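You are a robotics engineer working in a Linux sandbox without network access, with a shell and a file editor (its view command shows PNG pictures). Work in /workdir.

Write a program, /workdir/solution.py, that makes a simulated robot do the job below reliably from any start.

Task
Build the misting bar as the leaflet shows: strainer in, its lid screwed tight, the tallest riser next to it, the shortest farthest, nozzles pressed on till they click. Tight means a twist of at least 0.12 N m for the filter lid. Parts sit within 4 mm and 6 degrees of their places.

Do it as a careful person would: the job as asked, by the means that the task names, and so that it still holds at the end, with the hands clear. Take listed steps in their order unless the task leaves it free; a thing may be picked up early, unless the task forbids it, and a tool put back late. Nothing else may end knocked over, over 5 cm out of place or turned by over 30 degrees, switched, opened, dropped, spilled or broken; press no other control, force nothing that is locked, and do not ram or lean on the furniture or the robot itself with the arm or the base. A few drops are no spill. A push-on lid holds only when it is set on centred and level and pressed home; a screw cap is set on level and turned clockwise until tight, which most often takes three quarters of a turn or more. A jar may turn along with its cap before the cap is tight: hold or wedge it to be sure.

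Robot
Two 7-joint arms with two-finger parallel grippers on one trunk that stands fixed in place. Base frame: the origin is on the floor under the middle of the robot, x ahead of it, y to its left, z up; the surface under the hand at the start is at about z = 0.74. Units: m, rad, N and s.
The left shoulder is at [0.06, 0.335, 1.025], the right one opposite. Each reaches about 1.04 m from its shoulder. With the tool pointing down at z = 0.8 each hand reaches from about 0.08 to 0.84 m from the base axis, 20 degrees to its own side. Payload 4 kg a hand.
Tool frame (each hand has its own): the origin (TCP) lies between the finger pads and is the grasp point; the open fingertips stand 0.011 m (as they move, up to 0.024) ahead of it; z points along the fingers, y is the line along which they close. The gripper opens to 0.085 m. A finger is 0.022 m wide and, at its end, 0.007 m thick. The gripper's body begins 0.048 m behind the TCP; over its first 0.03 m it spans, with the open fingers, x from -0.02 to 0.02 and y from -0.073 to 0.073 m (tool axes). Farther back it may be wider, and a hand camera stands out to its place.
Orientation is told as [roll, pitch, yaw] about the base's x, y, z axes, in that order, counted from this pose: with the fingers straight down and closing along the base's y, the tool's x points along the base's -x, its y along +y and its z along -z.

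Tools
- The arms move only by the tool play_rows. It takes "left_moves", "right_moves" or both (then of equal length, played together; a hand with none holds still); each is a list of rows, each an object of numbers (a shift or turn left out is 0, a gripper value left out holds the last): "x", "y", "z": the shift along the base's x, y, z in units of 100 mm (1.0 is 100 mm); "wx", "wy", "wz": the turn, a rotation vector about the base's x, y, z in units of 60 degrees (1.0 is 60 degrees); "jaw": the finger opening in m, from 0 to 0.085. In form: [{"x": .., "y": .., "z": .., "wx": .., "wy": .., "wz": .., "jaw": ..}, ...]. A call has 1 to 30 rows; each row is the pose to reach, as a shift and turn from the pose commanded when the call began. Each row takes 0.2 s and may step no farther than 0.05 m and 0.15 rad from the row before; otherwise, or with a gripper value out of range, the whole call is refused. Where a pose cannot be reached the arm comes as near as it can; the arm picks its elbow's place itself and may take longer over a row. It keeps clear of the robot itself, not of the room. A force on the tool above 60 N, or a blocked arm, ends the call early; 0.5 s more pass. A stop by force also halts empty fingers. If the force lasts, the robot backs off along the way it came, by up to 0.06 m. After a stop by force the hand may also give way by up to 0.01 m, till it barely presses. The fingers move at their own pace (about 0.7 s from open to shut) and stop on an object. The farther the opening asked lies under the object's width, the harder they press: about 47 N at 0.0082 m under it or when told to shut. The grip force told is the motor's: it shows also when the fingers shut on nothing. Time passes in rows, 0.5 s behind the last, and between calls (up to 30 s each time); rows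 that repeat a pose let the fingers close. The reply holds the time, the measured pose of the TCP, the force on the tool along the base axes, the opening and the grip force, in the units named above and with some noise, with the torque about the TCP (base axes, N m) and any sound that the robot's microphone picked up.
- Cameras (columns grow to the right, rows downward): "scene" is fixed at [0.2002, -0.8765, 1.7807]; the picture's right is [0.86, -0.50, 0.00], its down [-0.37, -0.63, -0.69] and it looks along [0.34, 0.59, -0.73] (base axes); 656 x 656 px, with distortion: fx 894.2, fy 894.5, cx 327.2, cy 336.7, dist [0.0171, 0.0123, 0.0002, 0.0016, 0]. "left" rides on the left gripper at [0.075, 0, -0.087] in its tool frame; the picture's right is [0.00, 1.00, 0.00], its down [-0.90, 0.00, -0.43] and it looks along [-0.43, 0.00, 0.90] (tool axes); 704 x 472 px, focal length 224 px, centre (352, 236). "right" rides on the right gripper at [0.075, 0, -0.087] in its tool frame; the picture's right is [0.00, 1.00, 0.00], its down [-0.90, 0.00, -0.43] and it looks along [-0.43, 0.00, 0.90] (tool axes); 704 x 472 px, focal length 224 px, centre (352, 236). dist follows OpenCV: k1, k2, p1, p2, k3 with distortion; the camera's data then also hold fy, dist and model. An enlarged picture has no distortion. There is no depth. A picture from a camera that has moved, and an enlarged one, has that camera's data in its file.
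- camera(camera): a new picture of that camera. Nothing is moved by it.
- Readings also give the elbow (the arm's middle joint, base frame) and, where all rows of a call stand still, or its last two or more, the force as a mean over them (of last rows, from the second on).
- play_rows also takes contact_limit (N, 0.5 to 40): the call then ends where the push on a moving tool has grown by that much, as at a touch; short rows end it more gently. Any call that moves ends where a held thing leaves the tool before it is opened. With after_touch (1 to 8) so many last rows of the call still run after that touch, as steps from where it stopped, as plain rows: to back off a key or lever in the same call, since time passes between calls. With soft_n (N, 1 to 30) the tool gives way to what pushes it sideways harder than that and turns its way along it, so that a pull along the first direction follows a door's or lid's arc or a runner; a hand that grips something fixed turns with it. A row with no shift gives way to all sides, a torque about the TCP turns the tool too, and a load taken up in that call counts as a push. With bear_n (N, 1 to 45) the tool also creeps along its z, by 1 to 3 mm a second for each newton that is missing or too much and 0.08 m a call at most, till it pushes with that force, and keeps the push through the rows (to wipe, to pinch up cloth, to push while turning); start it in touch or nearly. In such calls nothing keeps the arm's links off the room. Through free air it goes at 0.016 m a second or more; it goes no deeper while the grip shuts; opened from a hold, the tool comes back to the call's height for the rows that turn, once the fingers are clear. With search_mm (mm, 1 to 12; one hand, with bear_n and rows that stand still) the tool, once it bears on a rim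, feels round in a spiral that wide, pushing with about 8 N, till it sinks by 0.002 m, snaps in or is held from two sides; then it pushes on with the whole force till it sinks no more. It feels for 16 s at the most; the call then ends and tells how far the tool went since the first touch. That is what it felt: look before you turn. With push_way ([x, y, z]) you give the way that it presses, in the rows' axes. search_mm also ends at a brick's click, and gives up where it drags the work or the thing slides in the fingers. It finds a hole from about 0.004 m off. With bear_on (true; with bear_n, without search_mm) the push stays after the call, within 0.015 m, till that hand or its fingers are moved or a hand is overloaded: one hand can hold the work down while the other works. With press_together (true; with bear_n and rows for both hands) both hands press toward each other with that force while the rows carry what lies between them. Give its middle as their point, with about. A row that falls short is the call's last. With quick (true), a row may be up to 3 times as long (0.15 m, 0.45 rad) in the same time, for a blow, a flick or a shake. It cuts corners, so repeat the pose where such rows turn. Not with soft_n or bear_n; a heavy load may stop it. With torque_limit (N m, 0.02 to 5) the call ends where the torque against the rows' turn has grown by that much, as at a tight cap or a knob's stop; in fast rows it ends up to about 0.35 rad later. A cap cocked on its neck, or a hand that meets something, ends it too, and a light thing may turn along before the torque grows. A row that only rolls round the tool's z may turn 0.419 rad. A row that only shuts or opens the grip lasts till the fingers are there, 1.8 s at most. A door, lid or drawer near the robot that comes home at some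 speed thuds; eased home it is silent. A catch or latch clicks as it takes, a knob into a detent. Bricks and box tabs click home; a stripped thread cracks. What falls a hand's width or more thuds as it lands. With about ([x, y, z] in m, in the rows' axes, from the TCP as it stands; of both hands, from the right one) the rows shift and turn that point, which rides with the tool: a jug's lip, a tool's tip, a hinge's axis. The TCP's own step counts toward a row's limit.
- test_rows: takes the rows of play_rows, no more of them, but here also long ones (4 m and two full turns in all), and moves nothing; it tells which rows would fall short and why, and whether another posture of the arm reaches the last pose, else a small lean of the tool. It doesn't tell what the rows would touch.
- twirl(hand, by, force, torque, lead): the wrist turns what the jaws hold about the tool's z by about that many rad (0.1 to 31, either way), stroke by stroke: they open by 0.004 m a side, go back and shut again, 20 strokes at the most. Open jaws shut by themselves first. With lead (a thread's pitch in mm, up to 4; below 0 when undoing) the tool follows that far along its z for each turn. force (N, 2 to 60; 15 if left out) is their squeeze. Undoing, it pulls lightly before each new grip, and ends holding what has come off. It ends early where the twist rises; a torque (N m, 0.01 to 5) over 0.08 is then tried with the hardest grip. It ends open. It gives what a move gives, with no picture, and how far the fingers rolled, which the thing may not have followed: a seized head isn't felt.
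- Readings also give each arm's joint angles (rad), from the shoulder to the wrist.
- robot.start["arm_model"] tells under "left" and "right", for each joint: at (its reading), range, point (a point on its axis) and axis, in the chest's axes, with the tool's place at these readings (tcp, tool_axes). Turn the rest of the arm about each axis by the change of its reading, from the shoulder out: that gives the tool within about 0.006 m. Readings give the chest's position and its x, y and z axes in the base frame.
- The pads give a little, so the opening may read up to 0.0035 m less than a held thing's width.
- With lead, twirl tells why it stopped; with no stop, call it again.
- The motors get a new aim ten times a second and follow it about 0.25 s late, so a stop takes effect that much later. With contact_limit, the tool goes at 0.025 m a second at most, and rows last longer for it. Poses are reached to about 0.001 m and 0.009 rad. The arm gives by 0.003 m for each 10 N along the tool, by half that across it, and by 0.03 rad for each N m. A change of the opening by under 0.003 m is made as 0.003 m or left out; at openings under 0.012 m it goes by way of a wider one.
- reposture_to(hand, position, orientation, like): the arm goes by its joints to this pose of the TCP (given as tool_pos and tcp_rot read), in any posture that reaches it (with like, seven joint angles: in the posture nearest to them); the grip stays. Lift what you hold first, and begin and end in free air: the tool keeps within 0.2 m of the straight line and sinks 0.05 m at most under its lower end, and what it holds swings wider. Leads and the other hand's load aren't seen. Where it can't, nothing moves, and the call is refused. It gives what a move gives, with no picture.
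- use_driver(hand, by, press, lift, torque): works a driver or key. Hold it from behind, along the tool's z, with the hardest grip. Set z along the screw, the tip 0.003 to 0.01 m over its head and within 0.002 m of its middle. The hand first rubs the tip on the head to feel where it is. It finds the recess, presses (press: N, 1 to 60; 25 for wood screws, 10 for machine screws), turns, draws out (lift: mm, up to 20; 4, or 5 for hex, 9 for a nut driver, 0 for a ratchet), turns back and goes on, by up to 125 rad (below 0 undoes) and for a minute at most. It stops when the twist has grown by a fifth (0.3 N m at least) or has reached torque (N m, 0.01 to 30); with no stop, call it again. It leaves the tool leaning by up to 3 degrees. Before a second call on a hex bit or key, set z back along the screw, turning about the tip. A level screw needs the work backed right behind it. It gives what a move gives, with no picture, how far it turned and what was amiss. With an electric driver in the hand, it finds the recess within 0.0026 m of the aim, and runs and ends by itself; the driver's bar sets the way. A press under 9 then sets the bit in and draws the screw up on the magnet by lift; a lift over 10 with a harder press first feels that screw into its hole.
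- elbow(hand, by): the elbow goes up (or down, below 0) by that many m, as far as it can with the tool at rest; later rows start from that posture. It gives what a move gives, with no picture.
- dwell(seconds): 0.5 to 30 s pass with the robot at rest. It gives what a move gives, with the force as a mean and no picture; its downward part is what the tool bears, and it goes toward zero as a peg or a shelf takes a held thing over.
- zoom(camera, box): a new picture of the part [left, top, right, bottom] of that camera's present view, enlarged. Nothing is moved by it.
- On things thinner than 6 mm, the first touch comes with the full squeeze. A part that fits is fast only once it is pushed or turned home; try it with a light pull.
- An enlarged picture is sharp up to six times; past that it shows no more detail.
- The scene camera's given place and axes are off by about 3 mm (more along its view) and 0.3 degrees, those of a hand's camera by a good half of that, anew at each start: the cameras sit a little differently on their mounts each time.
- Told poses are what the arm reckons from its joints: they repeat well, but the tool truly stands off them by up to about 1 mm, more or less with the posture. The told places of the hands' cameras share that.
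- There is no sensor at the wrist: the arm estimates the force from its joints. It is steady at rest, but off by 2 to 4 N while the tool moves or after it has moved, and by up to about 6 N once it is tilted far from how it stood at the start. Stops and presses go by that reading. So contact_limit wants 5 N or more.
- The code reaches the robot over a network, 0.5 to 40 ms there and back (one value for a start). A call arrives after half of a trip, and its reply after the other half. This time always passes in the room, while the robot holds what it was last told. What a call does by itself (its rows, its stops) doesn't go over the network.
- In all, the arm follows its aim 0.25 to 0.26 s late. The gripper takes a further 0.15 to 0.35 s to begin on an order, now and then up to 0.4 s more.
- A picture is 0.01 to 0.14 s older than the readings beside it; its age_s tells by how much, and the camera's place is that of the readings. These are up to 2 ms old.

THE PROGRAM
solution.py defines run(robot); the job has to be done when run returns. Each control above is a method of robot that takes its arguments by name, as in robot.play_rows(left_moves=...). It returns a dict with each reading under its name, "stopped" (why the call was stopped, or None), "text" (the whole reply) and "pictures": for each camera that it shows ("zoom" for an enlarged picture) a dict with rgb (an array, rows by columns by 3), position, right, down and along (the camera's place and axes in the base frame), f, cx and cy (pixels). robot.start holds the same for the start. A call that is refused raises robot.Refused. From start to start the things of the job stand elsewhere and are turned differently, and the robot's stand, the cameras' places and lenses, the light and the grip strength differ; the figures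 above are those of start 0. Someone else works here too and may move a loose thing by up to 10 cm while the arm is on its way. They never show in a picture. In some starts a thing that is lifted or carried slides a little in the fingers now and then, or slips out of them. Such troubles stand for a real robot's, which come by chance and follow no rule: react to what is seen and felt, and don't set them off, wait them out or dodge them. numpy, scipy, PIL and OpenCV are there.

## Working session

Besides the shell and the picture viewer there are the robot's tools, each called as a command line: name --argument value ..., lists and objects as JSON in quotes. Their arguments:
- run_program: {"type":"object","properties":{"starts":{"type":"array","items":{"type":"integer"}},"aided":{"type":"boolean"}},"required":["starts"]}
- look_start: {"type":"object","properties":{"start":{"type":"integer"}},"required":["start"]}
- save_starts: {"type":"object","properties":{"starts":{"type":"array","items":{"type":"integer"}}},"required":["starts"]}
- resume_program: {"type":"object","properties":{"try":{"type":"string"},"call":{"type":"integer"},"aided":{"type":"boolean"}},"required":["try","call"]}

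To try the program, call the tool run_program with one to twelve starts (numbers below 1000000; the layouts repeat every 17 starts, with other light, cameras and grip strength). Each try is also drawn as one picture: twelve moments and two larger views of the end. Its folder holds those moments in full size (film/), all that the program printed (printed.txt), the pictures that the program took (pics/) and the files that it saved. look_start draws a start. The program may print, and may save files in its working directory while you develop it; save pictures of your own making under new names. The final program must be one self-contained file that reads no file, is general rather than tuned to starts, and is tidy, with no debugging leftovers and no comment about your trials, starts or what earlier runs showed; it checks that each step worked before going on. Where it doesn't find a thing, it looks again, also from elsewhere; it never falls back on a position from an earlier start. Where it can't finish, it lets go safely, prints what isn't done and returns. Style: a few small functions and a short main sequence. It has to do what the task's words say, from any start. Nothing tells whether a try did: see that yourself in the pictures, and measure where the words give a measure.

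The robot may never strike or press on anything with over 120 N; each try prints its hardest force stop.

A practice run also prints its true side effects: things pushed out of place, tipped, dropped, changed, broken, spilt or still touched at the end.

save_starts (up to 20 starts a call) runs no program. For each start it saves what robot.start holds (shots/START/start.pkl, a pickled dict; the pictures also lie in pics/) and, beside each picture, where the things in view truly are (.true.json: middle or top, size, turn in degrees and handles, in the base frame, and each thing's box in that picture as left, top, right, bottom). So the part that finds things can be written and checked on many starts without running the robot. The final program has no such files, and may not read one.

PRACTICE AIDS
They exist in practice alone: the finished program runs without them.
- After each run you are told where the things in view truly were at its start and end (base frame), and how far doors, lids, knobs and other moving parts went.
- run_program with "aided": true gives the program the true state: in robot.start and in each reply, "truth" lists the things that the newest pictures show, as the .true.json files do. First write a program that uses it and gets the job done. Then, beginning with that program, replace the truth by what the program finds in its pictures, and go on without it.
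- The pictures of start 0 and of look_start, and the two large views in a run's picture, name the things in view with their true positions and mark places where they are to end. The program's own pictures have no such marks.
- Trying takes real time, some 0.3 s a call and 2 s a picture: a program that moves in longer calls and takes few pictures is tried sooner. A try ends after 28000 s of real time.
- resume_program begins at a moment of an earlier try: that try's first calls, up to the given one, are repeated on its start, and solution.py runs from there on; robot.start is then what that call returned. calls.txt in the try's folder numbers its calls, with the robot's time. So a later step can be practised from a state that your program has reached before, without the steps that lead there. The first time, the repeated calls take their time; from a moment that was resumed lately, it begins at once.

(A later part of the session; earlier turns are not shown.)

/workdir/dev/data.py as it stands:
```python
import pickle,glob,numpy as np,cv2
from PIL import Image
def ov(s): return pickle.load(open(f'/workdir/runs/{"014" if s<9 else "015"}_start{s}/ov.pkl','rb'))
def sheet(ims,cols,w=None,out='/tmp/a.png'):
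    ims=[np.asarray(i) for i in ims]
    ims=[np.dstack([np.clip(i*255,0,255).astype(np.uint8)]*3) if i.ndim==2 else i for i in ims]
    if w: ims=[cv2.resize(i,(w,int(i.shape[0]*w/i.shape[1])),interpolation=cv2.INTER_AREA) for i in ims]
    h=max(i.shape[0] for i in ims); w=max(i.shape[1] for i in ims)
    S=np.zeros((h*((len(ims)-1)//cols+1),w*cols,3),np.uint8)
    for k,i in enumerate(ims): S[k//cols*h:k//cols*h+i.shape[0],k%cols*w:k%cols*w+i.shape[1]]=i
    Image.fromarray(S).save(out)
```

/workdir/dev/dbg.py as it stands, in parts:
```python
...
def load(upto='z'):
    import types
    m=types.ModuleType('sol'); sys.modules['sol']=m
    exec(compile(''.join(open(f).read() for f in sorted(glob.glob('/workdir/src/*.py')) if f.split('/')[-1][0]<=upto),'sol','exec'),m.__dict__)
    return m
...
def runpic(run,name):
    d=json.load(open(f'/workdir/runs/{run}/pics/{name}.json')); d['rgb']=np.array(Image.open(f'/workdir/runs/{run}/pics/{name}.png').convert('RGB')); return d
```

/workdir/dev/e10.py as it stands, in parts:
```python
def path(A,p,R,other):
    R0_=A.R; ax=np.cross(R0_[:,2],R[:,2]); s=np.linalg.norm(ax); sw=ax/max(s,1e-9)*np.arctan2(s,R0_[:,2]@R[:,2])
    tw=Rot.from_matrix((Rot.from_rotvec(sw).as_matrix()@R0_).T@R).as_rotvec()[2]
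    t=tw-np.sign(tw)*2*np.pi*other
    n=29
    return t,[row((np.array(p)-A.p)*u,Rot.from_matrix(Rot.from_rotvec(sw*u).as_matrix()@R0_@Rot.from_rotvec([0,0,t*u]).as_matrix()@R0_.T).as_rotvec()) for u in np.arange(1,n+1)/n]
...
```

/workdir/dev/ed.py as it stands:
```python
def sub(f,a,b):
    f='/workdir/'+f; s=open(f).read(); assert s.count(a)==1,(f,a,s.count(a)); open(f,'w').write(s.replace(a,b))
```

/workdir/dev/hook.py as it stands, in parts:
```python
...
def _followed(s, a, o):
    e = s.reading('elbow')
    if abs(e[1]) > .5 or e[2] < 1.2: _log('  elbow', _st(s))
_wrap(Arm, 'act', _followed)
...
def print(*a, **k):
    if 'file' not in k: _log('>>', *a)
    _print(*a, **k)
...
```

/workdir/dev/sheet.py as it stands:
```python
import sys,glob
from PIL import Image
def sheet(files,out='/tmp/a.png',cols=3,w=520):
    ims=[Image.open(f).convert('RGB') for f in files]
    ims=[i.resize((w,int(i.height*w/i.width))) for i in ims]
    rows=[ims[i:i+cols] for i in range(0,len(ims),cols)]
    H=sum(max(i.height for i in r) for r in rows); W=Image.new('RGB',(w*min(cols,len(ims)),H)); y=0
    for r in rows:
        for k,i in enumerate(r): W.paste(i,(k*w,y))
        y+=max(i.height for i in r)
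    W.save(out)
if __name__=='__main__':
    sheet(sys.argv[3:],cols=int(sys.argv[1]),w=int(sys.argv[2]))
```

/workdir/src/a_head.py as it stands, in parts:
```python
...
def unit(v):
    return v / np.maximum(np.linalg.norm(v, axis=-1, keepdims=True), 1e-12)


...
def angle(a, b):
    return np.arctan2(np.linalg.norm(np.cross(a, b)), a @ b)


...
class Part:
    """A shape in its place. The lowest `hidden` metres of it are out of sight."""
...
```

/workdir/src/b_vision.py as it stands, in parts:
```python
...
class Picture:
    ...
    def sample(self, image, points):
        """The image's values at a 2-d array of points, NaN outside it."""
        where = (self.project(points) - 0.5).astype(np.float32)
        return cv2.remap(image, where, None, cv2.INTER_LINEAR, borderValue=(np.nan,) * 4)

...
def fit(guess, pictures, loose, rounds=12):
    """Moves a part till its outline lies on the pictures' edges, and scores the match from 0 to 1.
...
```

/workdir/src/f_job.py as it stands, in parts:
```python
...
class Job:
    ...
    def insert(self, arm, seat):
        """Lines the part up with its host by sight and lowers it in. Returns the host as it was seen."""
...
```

```bash
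cd /workdir/runs/021_start0; cat > /workdir/dev/lg.sh <<'E'
# usage: lg.sh run from to  -> condensed log
awk -v a=$2 -v b=$3 '{t=substr($0,2,6)+0; if (t>=a && t<=b) print}' /workdir/runs/$1/log.txt | grep -v "find_racked\|\] search" | sed 's/  */ /g; s/\[ /[/g; s/ \]/]/g' | cut -c1-${4:-190}
E
sh /workdir/dev/lg.sh 021_start0 75 480 | grep -v "look_at"
```

```text
[78.2] fit#13 measure_held filter lid 0.60 foot [574.3 67.1 864.8] tilt 0.9 err [0.2 -2.7 2.6] tilt 0
[78.2] held foot [-2.2 2.2 30.5] slant 11.1
[78.2] presented heading 330 left p [571.8 71.1 895.1] q 0.54 0.62 0.13 1.52 -0.13 0.80 0.17 F [1.9 0.7 0.5] gap 50.8 gf 26.9 elb [273. 209. 1367.]
[78.2] fit#14 insert strainer 0.76 foot [631.2 41.4 792.3] tilt 0.0 err [1.2 -2.6 3.3] tilt 0
[79.8] fit#15 insert strainer 0.77 foot [631.1 41.4 792.8] tilt 0.0 err [1.1 -2.6 3.8] tilt 0
[79.8] fit#16 measure_held filter lid 0.63 foot [633.6 42. 865.5] tilt 2.5 err [1.8 -3. 3.3] tilt 0
[79.8] held foot [-0.5 1.1 30.1] slant 9.4
[84.2] feel short 3.5 lat [0.4 -0.] F [-1.5 1.2 6.1] 
[84.2] pushed [628.5 44.5 854.] F [-1.5 1.2 6.1] from 1.9 aim [-0.4 0. -3.4] click False
[87.9] sits lid on the bowl True 0.65 [631.1 41. 824.5] err [1. -1.9 3.3] tilt 0
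[87.9] tighten
[87.9] press 
[105.3] feel short 5.2 lat [0.7 0.1] F [0.4 0.1 -0.7] stop
[110.2] pushed [632.8 -172.4 835.7] F [-3.8 -0.5 15.2] from 0.0 aim [-0.1 0. -10.5] click False
[118.0] fit#18 tighten filter lid 0.62 foot [631.8 41.3 823.9] tilt 0.5 err [1.6 -1.8 2.7] tilt 0
[121.3] feel short 0.6 lat [-0.3 -0.1] F [-0.1 -0.1 1.] 
[189.5] act twirl None left p [630.2 44. 848.5] q 0.23 1.05 -0.64 0.94 0.56 1.31 2.75 F [0.6 0.7 0.6] gap 74.5 gf 0.0 elb [415. 256. 1238.] 15.533 
[228.3] act twirl the twist at the wrist rose to the torque asked for left p [630.5 44. 849.] q 0.44 0.96 -0.06 0.96 0.04 1.22 0.17 F [1.5 0.4 1.1] gap 74.8 gf 0.0 elb [374. 189. 1267.] 3.15
[230.5] >> Trying again: the lid is not tight: the twist at the wrist rose to the torque asked for
[230.5] tighten
[230.5] press 
[242.2] feel short 5.4 lat [-0. 0.6] F [0.3 -0.3 0.8] stop
[247.2] pushed [632.2 -171.9 835.9] F [-3.1 -0.8 15.8] from 0.2 aim [-0.2 0. -9.] click False
[254.8] fit#19 tighten filter lid 0.55 foot [632.9 41.1 815.3] tilt 0.4 err [1.8 -2.9 3.1] tilt 0
[258.2] feel short 1.0 lat [0.2 0.3] F [1. -0.6 2.1] 
[272.1] act twirl the twist at the wrist rose to the torque asked for left p [632.8 42.5 847.8] q 0.43 0.96 -0.08 0.97 0.07 1.21 0.10 F [1.8 1.6 2.1] gap 75.1 gf 0.2 elb [375. 191. 1266.] 0.
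[274.3] install tall riser in its port
[294.4] fit#26 look_again tall riser 0.81 foot [632.5 -266.8 756.2] tilt 0.1 err [1.5 0.3 0.2] tilt 0
[298.1] feel short 0.5 lat [-0. 0.5] F [1.2 -1.1 0.5] 
[301.1] took True right p [628.4 -266.3 922.1] q 0.27 0.59 0.25 1.49 -0.18 0.87 0.11 F [1. -0.6 -1.1] gap 14.8 gf 47.1 elb [288. -273. 1374.] opening 30.8 tool tilt 12 beta 12
[304.3] fit#27 measure_held tall riser 0.79 foot [578.3 -68.6 848.1] tilt 0.2 err [2.2 0.5 1.1] tilt 0
[304.3] held foot [-22. 0.2 127.9] slant 12.0
[304.3] presented heading 30 right p [573.7 -70.8 977.8] q 0.53 0.54 0.11 1.38 -0.09 1.02 0.13 F [1.2 -1.1 -0.1] gap 14.8 gf 47.0 elb [249. -226. 1386.]
[304.3] fit#28 insert port 0.88 foot [633.2 -36.1 790.4] tilt 0.0 
[306.3] fit#29 insert port 0.84 foot [633.2 -36.1 789.] tilt 0.0 
[306.3] fit#30 measure_held tall riser 0.79 foot [632.9 -36.7 848.] tilt 0.2 err [1.9 0.5 -0.] tilt 0
[306.3] held foot [-22.9 0.6 128.6] slant 12.0
[312.9] feel short 3.4 lat [-0.1 0.3] F [0.4 -1.2 6.] 
[315.1] pushed [629.1 -37.1 919.9] F [-1.5 -2.5 12.6] from 0.1 aim [-0.1 -0.4 -7.8] click False
[318.6] sits tall riser in its port True 0.77 [633.2 -36. 789.2] err [1.5 0.5 0.2] tilt 0
[318.6] install medium riser in its port
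[331.5] fit#37 look_again medium riser 0.77 foot [692.8 -266.6 756.1] tilt 0.1 err [1.8 -0.5 0.1] tilt 0
[335.3] feel short 0.6 lat [-0.2 -0.4] F [1.3 -0.1 -0.1] 
[338.3] took True right p [692.4 -267.4 892.1] q 0.20 0.91 0.25 0.93 -0.20 1.32 0.10 F [0.6 0.4 -1.1] gap 14.8 gf 47.0 elb [388. -271. 1281.] opening 30.8 tool tilt 0 beta -0
[341.3] fit#38 measure_held medium riser 0.69 foot [577.5 -134.4 846.5] tilt 0.5 err [1.9 0.3 -0.5] tilt 1
[341.3] held foot [-0.2 -0. 101.5] slant 0.3
[341.3] presented heading 30 right p [577.6 -134.7 948.] q 0.45 0.65 0.17 1.25 -0.11 1.25 0.24 F [0. -0.5 0.3] gap 14.8 gf 46.6 elb [293. -224. 1359.]
[341.3] fit#39 insert port 0.87 foot [633.4 -101.1 789.8] tilt 0.0 
[343.3] fit#40 insert port 0.76 foot [633.4 -101. 787.1] tilt 0.0 
[343.3] fit#41 measure_held medium riser 0.70 foot [632.7 -100.5 847.5] tilt 0.5 err [1.1 0.3 -0.5] tilt 1
[343.3] held foot [0.1 0.3 101.9] slant 0.2
[349.8] feel short 4.0 lat [-0.1 0.] F [-0.7 0.3 6.9] 
[351.9] pushed [632.8 -100.5 890.] F [-2.1 -0.3 12.3] from -0.6 aim [-0.4 -0.3 -8.5] click False
[355.4] sits medium riser in its port True 0.74 [633.3 -101.2 789.] err [1.9 0.7 -0.] tilt 1
[355.4] install short riser in its port
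[367.3] fit#47 look_again short riser 0.77 foot [572.8 -266.8 756.] tilt 0.2 err [1.8 0.3 -0.1] tilt 0
[371.0] feel short 0.5 lat [-0. 0.1] F [0.3 -0.6 1.4] 
[374.0] took True right p [573.2 -265.7 863.8] q 0.28 0.67 0.25 1.53 -0.18 0.96 0.12 F [0.2 0. -0.9] gap 14.8 gf 46.3 elb [314. -263. 1353.] opening 30.8 tool tilt 0 beta -0
[376.0] fit#48 measure_held short riser 0.63 foot [576.9 -199.9 845.6] tilt 0.2 err [0.9 0.2 -1.4] tilt 0
[376.0] held foot [-1.3 0.4 73.2] slant 0.3
[376.0] presented heading 30 right p [577.5 -198.8 918.8] q 0.33 0.63 0.14 1.39 -0.09 1.12 0.35 F [0.8 -0.1 -0.6] gap 14.8 gf 46.7 elb [298. -255. 1364.]
[376.0] fit#49 insert port 0.87 foot [633.4 -166.1 789.6] tilt 0.0 
[378.6] fit#50 insert port 0.78 foot [633.4 -166.1 787.3] tilt 0.0 
[378.6] fit#51 measure_held short riser 0.63 foot [633.7 -167.7 848.7] tilt 0.3 err [0.9 0.3 -1.3] tilt 0
[378.6] held foot [-1.2 0.3 73.1] slant 0.5
[385.3] feel short 3.5 lat [-0.4 -0.1] F [-1.5 -1.2 5.9] 
[387.4] pushed [633.6 -165.4 860.9] F [-3.5 -1.7 12.] from -0.5 aim [0.4 -0.1 -8.] click False
[391.7] sits short riser in its port True 0.74 [633.8 -165.5 788.8] err [1.8 0.6 -0.2] tilt 0
[391.7] install nozzle on the tall riser
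[409.0] feel short 0.7 lat [0.3 0.6] F [0.2 -0.9 -0.2] 
[412.0] took True right p [648.4 -312.7 816.] q 0.30 0.92 0.54 1.28 -0.48 1.07 -1.10 F [0.6 -0.1 -0.2] gap 20.3 gf 46.9 elb [383. -237. 1278.] opening 36.6 tool tilt 0 beta 90
[421.0] elbow right p [693.8 -163.4 974.3] q -0.71 1.31 -0.94 1.47 -0.99 0.84 2.38 F [2.5 -0.6 -0.1] gap 20.3 gf 46.8 elb [363. -600. 1138.]
[421.0] fit#57 measure_held nozzle 0.70 foot [702.9 -142. 963.5] tilt 1.4 err [3. 4.3 -3.5] tilt 1
[421.0] held foot [-10.8 1.3 23.2] slant 91.4
[421.0] presented heading 70 right p [693.8 -163.4 974.3] q -0.71 1.31 -0.94 1.47 -0.99 0.84 2.38 F [2.5 -0.6 -0.1] gap 20.3 gf 46.8 elb [363. -600. 1138.]
[421.0] fit#58 insert tall riser 0.77 foot [633.7 -36.2 790.2] tilt 0.1 err [1.8 -0.2 1.2] tilt 0
[422.8] elbow right p [624.8 -57.2 977.] q -0.68 1.41 -1.15 1.78 -1.28 0.49 2.81 F [2.5 -1.6 0.] gap 20.3 gf 47.0 elb [377. -597. 1099.]
[422.8] fit#59 insert tall riser 0.70 foot [633.3 -34.3 788.9] tilt 0.1 err [1.4 1.6 -0.1] tilt 0
[422.8] fit#60 measure_held nozzle 0.69 foot [633.8 -35.7 966.9] tilt 0.2 err [2.9 4.2 -3.1] tilt 2
[422.8] held foot [-10.5 1.1 23.1] slant 91.1
[424.1] elbow right p [624.5 -55.9 961.5] q -0.67 1.45 -1.14 1.77 -1.27 0.50 2.84 F [2.9 -0.8 1.] gap 20.3 gf 46.9 elb [380. -597. 1082.]
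[425.2] elbow right p [624.8 -56.1 946.9] q -0.67 1.48 -1.13 1.76 -1.26 0.50 2.85 F [2.3 -1. 0.6] gap 20.3 gf 47.1 elb [382. -597. 1070.]
[427.6] elbow right p [624.6 -55.9 938.] q -0.67 1.50 -1.11 1.75 -1.24 0.52 2.86 F [2.5 -0.8 0.7] gap 20.3 gf 46.9 elb [384. -597. 1061.]
[427.6] feel short 12.2 lat [0.2 0.2] F [2.5 -0.8 0.7] stop
[428.7] elbow right p [624.4 -57.2 955.1] q -0.67 1.46 -1.13 1.77 -1.25 0.50 2.83 F [2.5 -0.3 0.] gap 20.3 gf 46.2 elb [381. -597. 1079.]
[429.4] elbow right p [624.2 -56.1 975.5] q -0.68 1.42 -1.16 1.79 -1.29 0.47 2.81 F [2.3 -0.6 0.2] gap 20.3 gf 46.4 elb [377. -598. 1095.]
[429.4] fit#61 insert tall riser 0.60 foot [633.4 -34.2 788.7] tilt 0.1 err [1.4 1.7 -0.3] tilt 0
[429.4] fit#62 measure_held nozzle 0.70 foot [633.3 -34.4 965.5] tilt 0.5 err [2.5 4.6 -2.5] tilt 2
[429.4] held foot [-10.4 1.1 23.4] slant 91.2
[430.6] elbow right p [624.9 -54. 961.6] q -0.67 1.45 -1.15 1.78 -1.28 0.47 2.85 F [3.1 -2.3 0.7] gap 20.3 gf 46.8 elb [380. -597. 1082.]
[431.7] elbow right p [624.9 -55.8 945.8] q -0.67 1.48 -1.14 1.77 -1.26 0.49 2.87 F [1.6 -1.6 0.3] gap 20.3 gf 46.3 elb [382. -598. 1067.]
[434.1] elbow right p [624. -54.2 938.1] q -0.67 1.51 -1.13 1.76 -1.26 0.49 2.88 F [1.8 -1.9 1.2] gap 20.3 gf 47.1 elb [383. -598. 1058.]
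[434.1] feel short 12.6 lat [-0.6 0.8] F [1.8 -1.9 1.2] stop
[435.2] elbow right p [624. -54.6 954.8] q -0.68 1.47 -1.15 1.78 -1.27 0.47 2.86 F [2.2 -1.4 -0.6] gap 20.3 gf 46.9 elb [380. -598. 1075.]
[435.9] elbow right p [624.3 -56.2 975.] q -0.68 1.42 -1.17 1.79 -1.28 0.47 2.81 F [2.5 -2. 0.3] gap 20.3 gf 46.8 elb [377. -599. 1092.]
[435.9] fit#63 insert tall riser 0.56 foot [633.5 -34.1 788.7] tilt 0.2 err [1.5 1.7 -0.3] tilt 0
[435.9] fit#64 measure_held nozzle 0.69 foot [633.3 -35.2 964.9] tilt 0.6 err [2.5 4.7 -3.1] tilt 2
[435.9] held foot [-10.6 1.3 22.6] slant 91.0
[437.0] elbow right p [624.4 -57. 961.1] q -0.68 1.44 -1.14 1.77 -1.25 0.50 2.81 F [3.8 -1. 0.4] gap 20.3 gf 47.2 elb [379. -598. 1084.]
[438.1] elbow right p [624.4 -57.3 947.5] q -0.67 1.47 -1.13 1.76 -1.24 0.50 2.82 F [4.2 0.3 0.6] gap 20.3 gf 47.1 elb [381. -598. 1072.]
[440.5] elbow right p [624. -56.5 938.1] q -0.67 1.50 -1.12 1.76 -1.23 0.51 2.84 F [3.2 -0.6 0.7] gap 20.3 gf 46.7 elb [383. -598. 1062.]
[440.5] feel short 12.4 lat [-0.1 0.5] F [3.2 -0.6 0.7] stop
[441.6] elbow right p [624. -56.4 955.1] q -0.68 1.46 -1.14 1.77 -1.24 0.49 2.81 F [2.5 -0.4 -0.6] gap 20.3 gf 46.8 elb [380. -598. 1079.]
[442.3] elbow right p [623.8 -56. 976.] q -0.68 1.42 -1.17 1.79 -1.27 0.46 2.81 F [2.6 -1. -0.5] gap 20.3 gf 47.0 elb [376. -600. 1093.]
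[442.3] fit#65 insert tall riser 0.60 foot [633.5 -33.9 788.7] tilt 0.3 err [1.5 1.8 -0.3] tilt 0
[442.3] fit#66 measure_held nozzle 0.71 foot [633. -35. 965.6] tilt 0.4 err [3. 4.1 -2.4] tilt 2
[442.3] held foot [-10.8 1.4 22.7] slant 91.2
[443.5] elbow right p [623.4 -55.4 961.1] q -0.68 1.46 -1.16 1.78 -1.27 0.47 2.84 F [2.2 -1.1 0.1] gap 20.3 gf 46.8 elb [379. -600. 1078.]
[444.6] elbow right p [623.3 -55.6 946.9] q -0.68 1.49 -1.15 1.77 -1.25 0.47 2.85 F [2.1 -1.7 -0.3] gap 20.3 gf 46.9 elb [380. -600. 1067.]
[447.1] elbow right p [623.4 -55. 938.1] q -0.68 1.51 -1.14 1.76 -1.24 0.48 2.87 F [2.8 -1.2 0.] gap 20.3 gf 47.1 elb [382. -599. 1057.]
[447.1] feel short 12.0 lat [0.4 0.2] F [2.8 -1.2 0.] stop
[448.2] elbow right p [623.1 -54.8 955.8] q -0.68 1.48 -1.16 1.78 -1.26 0.47 2.85 F [2.3 -0.4 -1.1] gap 20.3 gf 46.5 elb [380. -600. 1071.]
[448.9] elbow right p [624.7 -56.6 975.9] q -0.68 1.42 -1.17 1.78 -1.26 0.47 2.79 F [2.4 -0.8 -1.1] gap 20.3 gf 46.7 elb [376. -599. 1093.]
[448.9] fit#67 insert tall riser 0.55 foot [633.7 -33.4 788.4] tilt 0.4 err [1.5 2.3 -0.6] tilt 0
[448.9] fit#68 measure_held nozzle 0.70 foot [633.2 -35.1 965.5] tilt 0.5 err [2.3 3.9 -2.5] tilt 2
[448.9] held foot [-10.8 0.7 22.9] slant 91.0
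[450.0] elbow right p [625.6 -55.5 960.6] q -0.68 1.46 -1.16 1.77 -1.25 0.47 2.82 F [3.1 -1.8 -0.9] gap 20.3 gf 47.4 elb [379. -599. 1079.]
[451.1] elbow right p [626.3 -56. 947.2] q -0.68 1.48 -1.14 1.76 -1.24 0.48 2.83 F [2.8 -1.4 -0.6] gap 20.3 gf 46.9 elb [381. -599. 1069.]
[453.4] elbow right p [625.3 -55.1 938.2] q -0.67 1.51 -1.14 1.76 -1.23 0.49 2.85 F [4.1 -1.1 0.6] gap 20.3 gf 46.7 elb [382. -599. 1056.]
[453.4] feel short 12.5 lat [-0.6 0.9] F [4.1 -1.1 0.6] stop
[454.6] elbow right p [625.2 -56.1 955.4] q -0.68 1.48 -1.17 1.78 -1.26 0.46 2.85 F [4.5 -1.4 -1.] gap 20.3 gf 46.9 elb [379. -601. 1069.]
[455.4] elbow right p [624.8 -55.2 976.] q -0.68 1.43 -1.18 1.78 -1.25 0.46 2.80 F [3.4 -1. -1.2] gap 20.3 gf 46.7 elb [377. -599. 1090.]
[455.4] fit#69 insert tall riser 0.67 foot [633.8 -34. 789.] tilt 0.4 err [1.6 1.6 0.] tilt 0
[455.4] fit#70 measure_held nozzle 0.70 foot [634.1 -34.5 965.3] tilt 0.3 err [3. 4.6 -2.7] tilt 2
[455.4] held foot [-11.1 1.6 22.4] slant 91.3
[456.6] elbow right p [625.3 -53.4 961.4] q -0.68 1.46 -1.17 1.77 -1.25 0.46 2.82 F [3.8 -0.8 0.3] gap 20.3 gf 46.8 elb [380. -599. 1076.]
[457.6] elbow right p [625.4 -53.5 947.3] q -0.67 1.49 -1.15 1.76 -1.24 0.47 2.84 F [3.7 -0.7 0.6] gap 20.3 gf 46.8 elb [382. -598. 1064.]
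[460.7] elbow right p [625.1 -52.5 933.9] q -0.67 1.52 -1.14 1.76 -1.22 0.47 2.85 F [3.2 -0.6 1.3] gap 20.3 gf 47.2 elb [383. -598. 1052.]
[460.7] feel short 7.2 lat [-0. 0.7] F [3.2 -0.6 1.3] stop
[461.4] elbow right p [624.7 -52.9 933.8] q -0.67 1.52 -1.14 1.76 -1.22 0.47 2.85 F [3.2 -0.6 3.9] gap 20.3 gf 47.0 elb [383. -598. 1051.]
[462.1] elbow right p [624.2 -53. 933.8] q -0.67 1.52 -1.14 1.76 -1.22 0.48 2.86 F [3.6 -0.5 5.3] gap 20.3 gf 47.5 elb [383. -598. 1050.]
[462.8] elbow right p [624.2 -52.9 933.6] q -0.67 1.53 -1.14 1.75 -1.22 0.48 2.86 F [3.6 -0.1 7.8] gap 20.3 gf 46.5 elb [383. -598. 1048.]
[463.5] elbow right p [624.6 -53. 933.5] q -0.67 1.53 -1.14 1.75 -1.22 0.48 2.86 F [3.6 -0.2 9.] gap 20.3 gf 46.7 elb [384. -598. 1048.]
[464.2] elbow right p [624.2 -52.5 933.1] q -0.67 1.53 -1.14 1.75 -1.22 0.48 2.86 F [3.7 -0.2 10.1] gap 20.3 gf 47.4 elb [384. -598. 1046.]
[464.9] elbow right p [624.5 -52.9 931.8] q -0.67 1.54 -1.14 1.75 -1.21 0.49 2.86 F [3.5 -0.1 11.3] gap 20.3 gf 46.4 elb [384. -598. 1045.]
[465.6] elbow right p [624.7 -52.6 931.7] q -0.67 1.54 -1.14 1.75 -1.21 0.49 2.86 F [3.7 0. 12.8] gap 20.3 gf 46.9 elb [384. -598. 1044.]
[466.3] elbow right p [624.9 -52.4 931.9] q -0.67 1.54 -1.14 1.75 -1.21 0.49 2.86 F [3.7 0.2 14.3] gap 20.3 gf 47.3 elb [384. -598. 1043.]
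[467.0] elbow right p [624.7 -52.3 931.4] q -0.67 1.54 -1.14 1.74 -1.21 0.49 2.87 F [3.8 0. 16.6] gap 20.3 gf 47.3 elb [384. -598. 1042.]
[467.7] elbow right p [624.3 -52.5 931.2] q -0.67 1.55 -1.14 1.75 -1.21 0.50 2.87 F [3.8 -0.3 17.6] gap 20.3 gf 46.6 elb [384. -598. 1041.]
[468.4] elbow right p [624.3 -52. 930.8] q -0.67 1.55 -1.14 1.74 -1.21 0.50 2.87 F [3.9 -0.4 18.8] gap 20.3 gf 46.2 elb [384. -598. 1040.]
[469.1] elbow right p [623.9 -52.4 930.7] q -0.67 1.55 -1.14 1.74 -1.21 0.50 2.87 F [3.8 -0.1 20.1] gap 20.3 gf 46.8 elb [384. -598. 1039.]
[469.9] elbow right p [624.3 -52.3 929.9] q -0.67 1.56 -1.15 1.75 -1.21 0.49 2.88 F [3.7 -0.5 22.] gap 20.3 gf 46.6 elb [384. -599. 1036.]
[470.6] elbow right p [623.8 -52.5 929.8] q -0.67 1.56 -1.15 1.75 -1.21 0.49 2.88 F [3.7 -0.6 24.2] gap 20.3 gf 47.2 elb [384. -599. 1035.]
[471.3] elbow right p [623.9 -51.5 929.7] q -0.67 1.56 -1.15 1.75 -1.21 0.49 2.88 F [3.7 -0.7 25.] gap 20.3 gf 46.6 elb [384. -599. 1034.]
[472.0] elbow right p [623.7 -51.8 929.5] q -0.67 1.57 -1.15 1.74 -1.21 0.50 2.88 F [3.5 -0.9 28.2] gap 20.3 gf 46.5 elb [384. -599. 1032.]
[472.7] elbow right p [624.2 -52.1 927.3] q -0.67 1.57 -1.14 1.74 -1.21 0.50 2.88 F [3.7 -1.2 26.] gap 20.3 gf 46.4 elb [384. -599. 1032.]
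[473.4] elbow right p [623.6 -52.4 925.8] q -0.67 1.57 -1.14 1.74 -1.21 0.50 2.89 F [3.3 -1. 28.2] gap 20.3 gf 46.9 elb [384. -599. 1030.]
[473.4] act play_rows None right p [623.6 -52.4 925.8] q -0.67 1.57 -1.14 1.74 -1.21 0.50 2.89 F [3.3 -1. 28.2] gap 20.3 gf 46.9 elb [384. -599. 1030.] : snap
[473.4] pushed [623.6 -52.4 925.8] F [3.3 -1. 28.2] from 0.6 aim [1.5 -0.1 -18.9] click True
[474.3] elbow right p [623.3 -53.2 926.2] q -0.68 1.57 -1.15 1.75 -1.20 0.49 2.88 F [3.5 -1. 2.7] gap 20.3 gf 46.4 elb [383. -600. 1031.]
[475.4] elbow right p [623.1 -53.2 925.3] q -0.67 1.57 -1.14 1.75 -1.20 0.49 2.88 F [3.3 -0.4 -0.2] gap 31.3 gf 0.1 elb [383. -600. 1031.]
[477.1] elbow right p [606.5 -100.1 922.3] q -0.78 1.53 -1.08 1.79 -1.13 0.58 2.82 F [3.5 0.6 0.8] gap 31.3 gf 0.1 elb [354. -630. 1047.]
[477.1] sits nozzle on the tall riser True 0.72 [634. -33.2 918.3] err [3. 3.4 -0.7] tilt 3
[477.1] install nozzle on the medium riser
```

```bash
cd /workdir/runs/021_start0; sed -i "s/if abs(e\[1\]) > .5 or e\[2\] < 1.2:/if e[1] > .5 or e[2] < .95 or e[1] < -.7:/" ../../dev/hook.py; sh /workdir/dev/lg.sh 021_start0 478 700 150 | grep -v "look_at\|elbow\|held foot" | head -50; python3 ../../dev/sheet.py 3 400 f057* f058* f059* f071*
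```

```text
[500.2] feel short 0.6 lat [0. -0.] F [0. 0.5 1.1] 
[503.2] took True right p [566.5 -344.4 814.6] q -0.09 0.73 -0.10 1.60 0.10 0.82 1.98 F [0.4 -1. -0.8] gap 20.3 gf 47.0 elb [338. -361. 1339.] opening
[509.6] fit#75 measure_held nozzle 0.68 foot [551.3 -193.8 932.3] tilt 1.6 err [1.3 4.6 -2.7] tilt 0
[509.6] presented heading 100 right p [553. -215.5 944.6] q -0.60 1.23 -0.52 1.31 -0.83 1.58 2.36 F [2. -0.6 1.1] gap 20.3 gf 46.5 elb [384. -558. 116
[509.6] fit#76 insert medium riser 0.76 foot [633.4 -101.1 789.8] tilt 0.1 err [1.3 -0.1 0.8] tilt 0
[512.1] fit#77 insert medium riser 0.59 foot [633.4 -100.8 789.8] tilt 0.1 err [1.4 0.3 0.8] tilt 0
[512.1] fit#78 measure_held nozzle 0.69 foot [632.9 -101.4 936.8] tilt 0.3 err [0.9 5.6 -2.2] tilt 1
[518.0] feel short 11.0 lat [-0.5 0.2] F [1.8 0.3 0.8] stop
[529.2] pushed [636.8 -123. 897.8] F [2.5 -2. 19.] from 1.1 aim [-1.6 0.4 -12.] click False
[532.9] sits nozzle on the medium riser False 0.23 [636.6 -99.5 889.6] err [5.6 -4.4 -7.4] tilt 25
[532.9] confirm nozzle on the medium riser
[542.0] sits nozzle on the medium riser False 0.24 [634.2 -96.8 889.2] err [3. -1.9 -7.8] tilt 25
[550.9] sits nozzle on the medium riser False 0.42 [631.7 -104.4 889.2] err [0.8 -9.4 -7.8] tilt 25
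[550.9] >> Trying again: the nozzle has not stayed in its seat
[550.9] install nozzle on the medium riser
[578.4] feel short 0.5 lat [-0.2 -0.2] F [1. -0.4 1.4] 
[581.2] took True right p [690.3 -407.5 805.1] q 0.18 1.16 0.95 1.00 -0.95 1.41 -2.39 F [0.5 0.5 -1.2] gap 20.9 gf 46.6 elb [442. -269. 1190.] opening
[581.2] unreachable right [637. -120.2 902.2] 27, 28, 29, 30 (row 9: joint 6, 7 at its end (1 is at the shoulder); short by 0.026 m and 0.14 rad; anot
[594.2] fit#87 measure_held nozzle 0.67 foot [550.4 -193.5 934.] tilt 1.9 err [1.3 5. -3.] tilt 0
[594.2] presented heading 100 right p [552.6 -216.6 945.] q -0.58 1.22 -0.47 1.31 -0.86 1.61 2.38 F [1.7 -0.2 -0.5] gap 20.9 gf 46.9 elb [387. -550. 1
[594.2] fit#88 insert medium riser 0.49 foot [633.6 -100.1 789.1] tilt 0.0 err [1.6 0.9 0.1] tilt 0
[596.3] fit#89 insert medium riser 0.45 foot [633.2 -100.9 789.8] tilt 0.0 err [1.2 0.1 0.8] tilt 0
[596.3] fit#90 measure_held nozzle 0.69 foot [633.3 -99.6 935.7] tilt 0.2 err [1.3 5.4 -2.3] tilt 2
[601.5] feel short 9.1 lat [1.5 -4.9] F [3.6 -1.9 2.6] stop
[609.3] pushed [637.7 -130.1 891.8] F [4.4 -2.8 8.] from 12.1 aim [-0.8 1.1 -3.8] click False
[611.3] act play_rows None right p [637.3 -129.2 891.3] q -0.36 1.46 -0.50 0.94 -0.94 1.60 2.27 F [3.6 0. 0.5] gap 31.9 gf 0.1 elb [449. -481. 1074.] 
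[613.0] sits nozzle on the medium riser False 0.28 [635.2 -89.7 887.7] err [5.2 3.3 -7.3] tilt 34
[613.0] confirm nozzle on the medium riser
[621.9] sits nozzle on the medium riser False 0.20 [632.6 -101.4 888.5] err [2.5 -8.5 -6.5] tilt 34
[629.6] sits nozzle on the medium riser False 0.36 [631.2 -106.5 889.3] err [1.2 -13.4 -5.7] tilt 34
[629.6] >> Trying again: the nozzle has not stayed in its seat
[629.6] install nozzle on the medium riser
[661.6] feel short 3.3 lat [-0. 0.3] F [-1.7 -0.5 4.2] 
[663.5] >> Trying again: the fingers missed the nozzle
[663.5] install nozzle on the medium riser
[697.2] feel short 0.7 lat [-0.7 -0.3] F [1. -0.6 0.9] 
```

View /tmp/a.png

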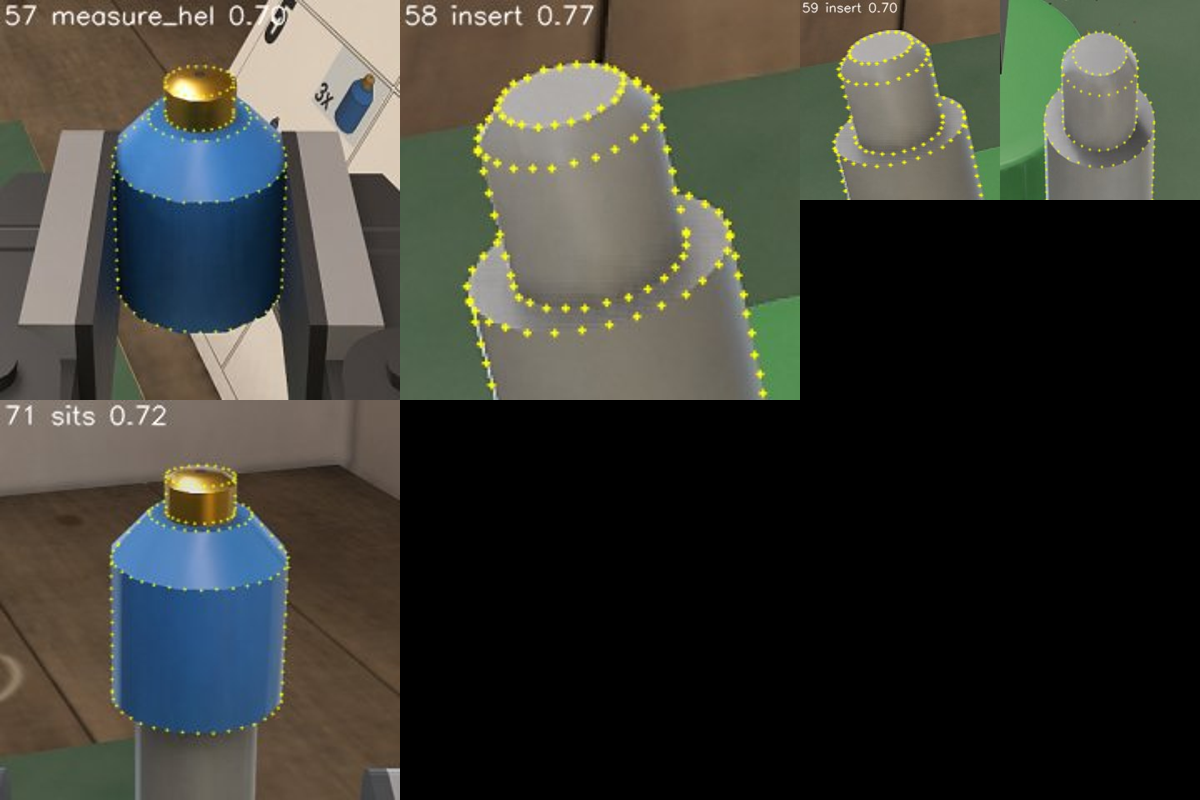

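```bash
cd /workdir
grep -n "zoom" runs/021_start0/calls.txt | awk '$2>420 && $2<425 || $2>476 && $2<478 || $2>509 && $2<514 || $2>594 && $2<598'
cat > dev/t_noz.py <<'E'
import sys; sys.path.insert(0,'/workdir/dev')
from dbg import *
S=load('e'); ims=[]
for n,foot,k in eval(sys.argv[1]):
    p=S.Picture(runpic('021_start0','%03d_zoom'%n)); q=S.fit(S.Part(S.NOZZLE,np.array(foot)/1e3,S.Z),[p],S.FREE)
    foot=p.eye+(q.foot-p.eye)*k
    side=S.unit(np.cross(q.axis,foot-p.eye)); toward=np.cross(q.axis,side); toward*=np.sign(toward@(p.eye-foot))
    # unwarp: plane through the axis facing the camera, 20 px/mm
    u,v=np.meshgrid(np.arange(-13,13,.05),np.arange(32,-12,-.05))
    im=p.sample(p.rgb,foot+(u[...,None]*side+v[...,None]*q.axis)/1e3); im=np.nan_to_num(im).astype(np.uint8).copy()
    im=(255*(im/255)**.6).astype(np.uint8)
    for x in (-10,10,-4,4): cv2.line(im,(int((x+13)*20),0),(int((x+13)*20),880),(255,255,0),1)
    for y in (0,18,23,28): cv2.line(im,(0,int((32-y)*20)),(520,int((32-y)*20)),(255,0,0),1)
    ims.append(im); print(q.score,q.foot,q.axis)
sheet(ims,3,400)
E
```

```text
251:251 421.0 s zoom
252:252 421.1 s zoom
254:254 422.8 s zoom
255:255 423.0 s zoom
315:315 477.1 s zoom
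335:335 509.6 s zoom
336:336 509.7 s zoom
338:338 512.1 s zoom
339:339 512.3 s zoom
400:400 594.2 s zoom
401:401 594.4 s zoom
403:403 596.3 s zoom
404:404 596.4 s zoom
```

```bash
cd /workdir; python3 dev/t_noz.py "[(255,(633.8,-35.7,966.9),.967),(339,(632.9,-101.4,936.8),.96),(404,(633.3,-99.6,935.7),.96)]"
```

```text
Traceback (most recent call last):
  File "/workdir/dev/t_noz.py", line 5, in <module>
    p=S.Picture(runpic('021_start0','%03d_zoom'%n)); q=S.fit(S.Part(S.NOZZLE,np.array(foot)/1e3,S.Z),[p],S.FREE)
                ~~~~~~^^^^^^^^^^^^^^^^^^^^^^^^^^^^
  File "/workdir/dev/dbg.py", line 25, in runpic
    d=json.load(open(f'/workdir/runs/{run}/pics/{name}.json')); d['rgb']=np.array(Image.open(f'/workdir/runs/{run}/pics/{name}.png').convert('RGB')); return d
                ~~~~^^^^^^^^^^^^^^^^^^^^^^^^^^^^^^^^^^^^^^^^^
FileNotFoundError: [Errno 2] No such file or directory: '/workdir/runs/021_start0/pics/255_zoom.json'
```

View /tmp/a.png

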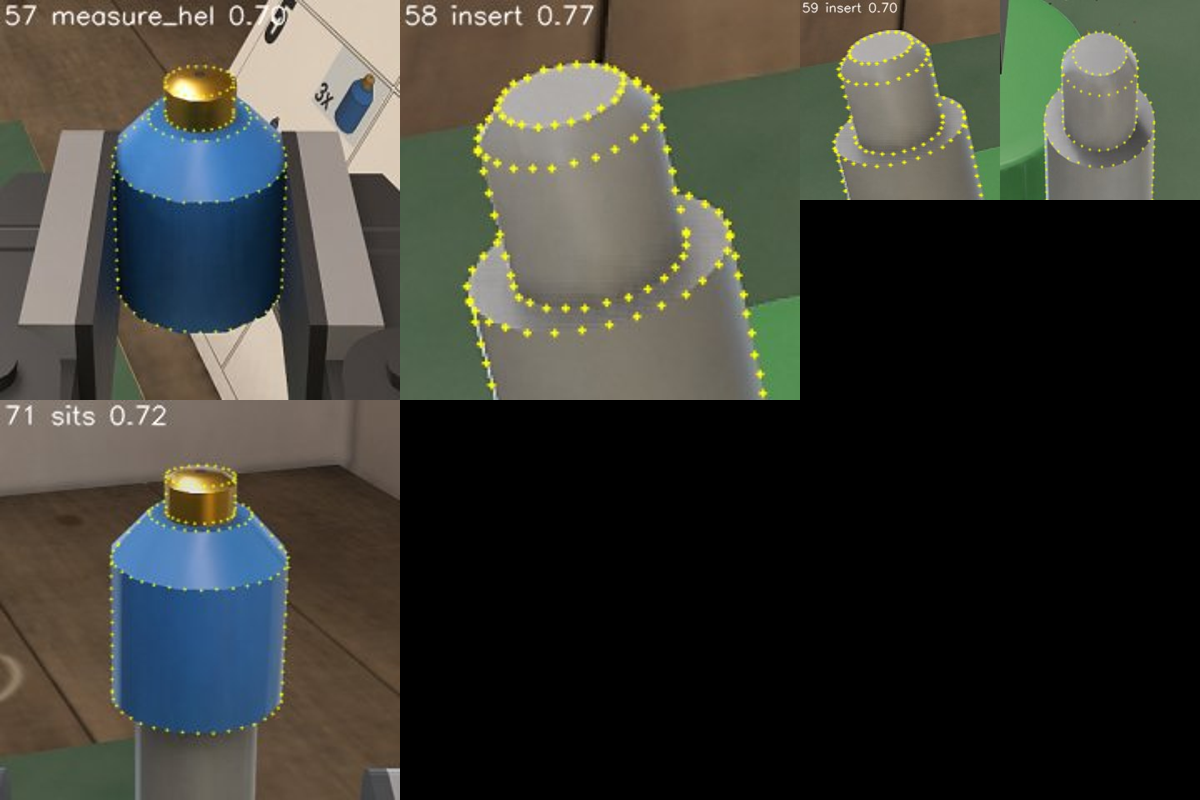

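```bash
cd /workdir; ls runs/021_start0/pics | grep json | tr '\n' ' ' | sed 's/_zoom.json//g'; df -h /workdir | tail -1; du -sh runs
```

```text
000_left.json 000_right.json 000_scene.json 001_left.json 002_right.json 007_left.json 008_right.json 012_left.json 013 014 015 016 017 022 032 033 035 036 044 049_left.json 050 051 052 053 054 059 069 070 072 073 081 106 134 150_right.json 151 152 153 154 155 156 160 169 170 172 173 183 188_right.json 189 190 191 192 193 194 198 207 208 210 211 221 226_right.json 227 228 229 230 231 232 236 244 245 247 248 259 263_right.json 264 265 266 271 280 281 284 285 291 292 298 299 305 306 313 314 320 321 347 352_right.json 353 354 359 368 369 371 372 396 401_right.json 402 409_left.json 410 415_right.json 416 417 418 419 424 436 437 439 440 460 465_right.json 466 471_left.json 472 477_right.json 478 479 480 481 487 497_right.json 498 499 500 506 /dev/vda        252G  2.5G   79G   4% /
1.1G	runs
```

```bash
cd /workdir; python3 dev/t_noz.py "[(285,(633.8,-35.7,966.9),.967),(372,(632.9,-101.4,936.8),.96),(440,(633.3,-99.6,935.7),.96)]"
```

```text
0.6976165418201776 [ 0.634 -0.036  0.967] [ 0.004 -0.002  1.   ]
0.690183570675873 [ 0.633 -0.101  0.937] [-0.004  0.001  1.   ]
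0.6859157429908838 [ 0.633 -0.1    0.936] [-0.003 -0.002  1.   ]
```

View /tmp/a.png

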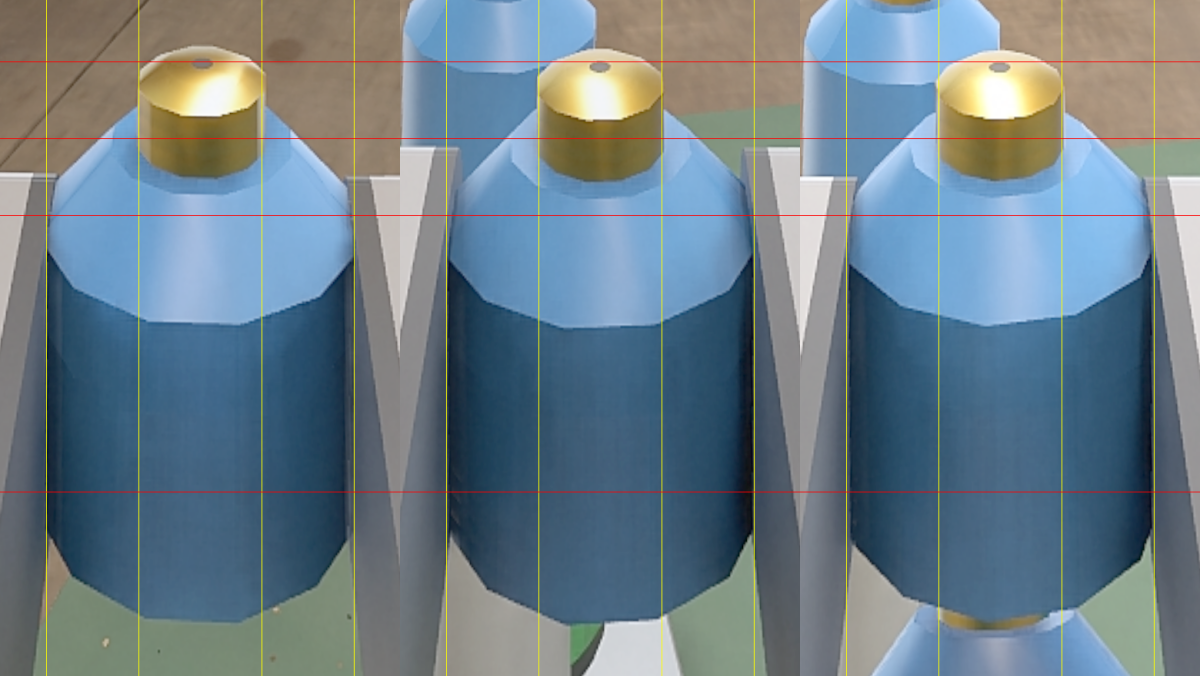

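```bash
cd /workdir; cat > dev/t_noz2.py <<'E'
import sys; sys.path.insert(0,'/workdir/dev')
from dbg import *
from dataclasses import replace
S=load('e'); C=[]
for n,foot,k in [(285,(633.8,-35.7,966.9),.967),(372,(632.9,-101.4,936.8),.96),(440,(633.3,-99.6,935.7),.96)]:
    p=S.Picture(runpic('021_start0','%03d_zoom'%n)); f=np.array(foot)/1e3; C.append((p,p.eye+(f-p.eye)*k))
def mk(v): return replace(S.NOZZLE,section=((0,12),(5.3,12),(5.3,0),(v[0],0),(v[0],v[1]),(v[2],v[3]),(v[4],v[3]+.1),(v[4],v[5]),(0,v[6])))
def ev(v,show=False):
    sh=mk(v); t=0
    for p,f in C:
        q=S.fit(S.Part(sh,f,S.Z),[p],S.FREE); d=np.linalg.norm(q.foot-p.eye)-np.linalg.norm(f-p.eye); t+=q.score-abs(d)*30
        if show: print(round(q.score,2),round(d*1e3,1),np.degrees(S.angle(q.axis,S.Z)).round(1))
    return t
v=np.array([9.9,17.4,5.8,22.8,4,26.6,28]); b=ev(v,1)
for st in (.3,.15,.15):
    for i in range(6):
        for s in (st,-st):
            w=v.copy(); w[i]+=s; e=ev(w)
            if e>b: v,b=w,e
print(v); ev(v,1)
E
python3 dev/t_noz2.py
```

```text
0.77 -1.8 1.7
0.81 -0.9 1.5
0.75 -0.9 2.2
[ 9.9  17.85  5.8  22.95  4.15 26.9  28.  ]
0.82 -1.2 1.9
0.86 -0.1 1.6
0.84 0.1 1.9
```

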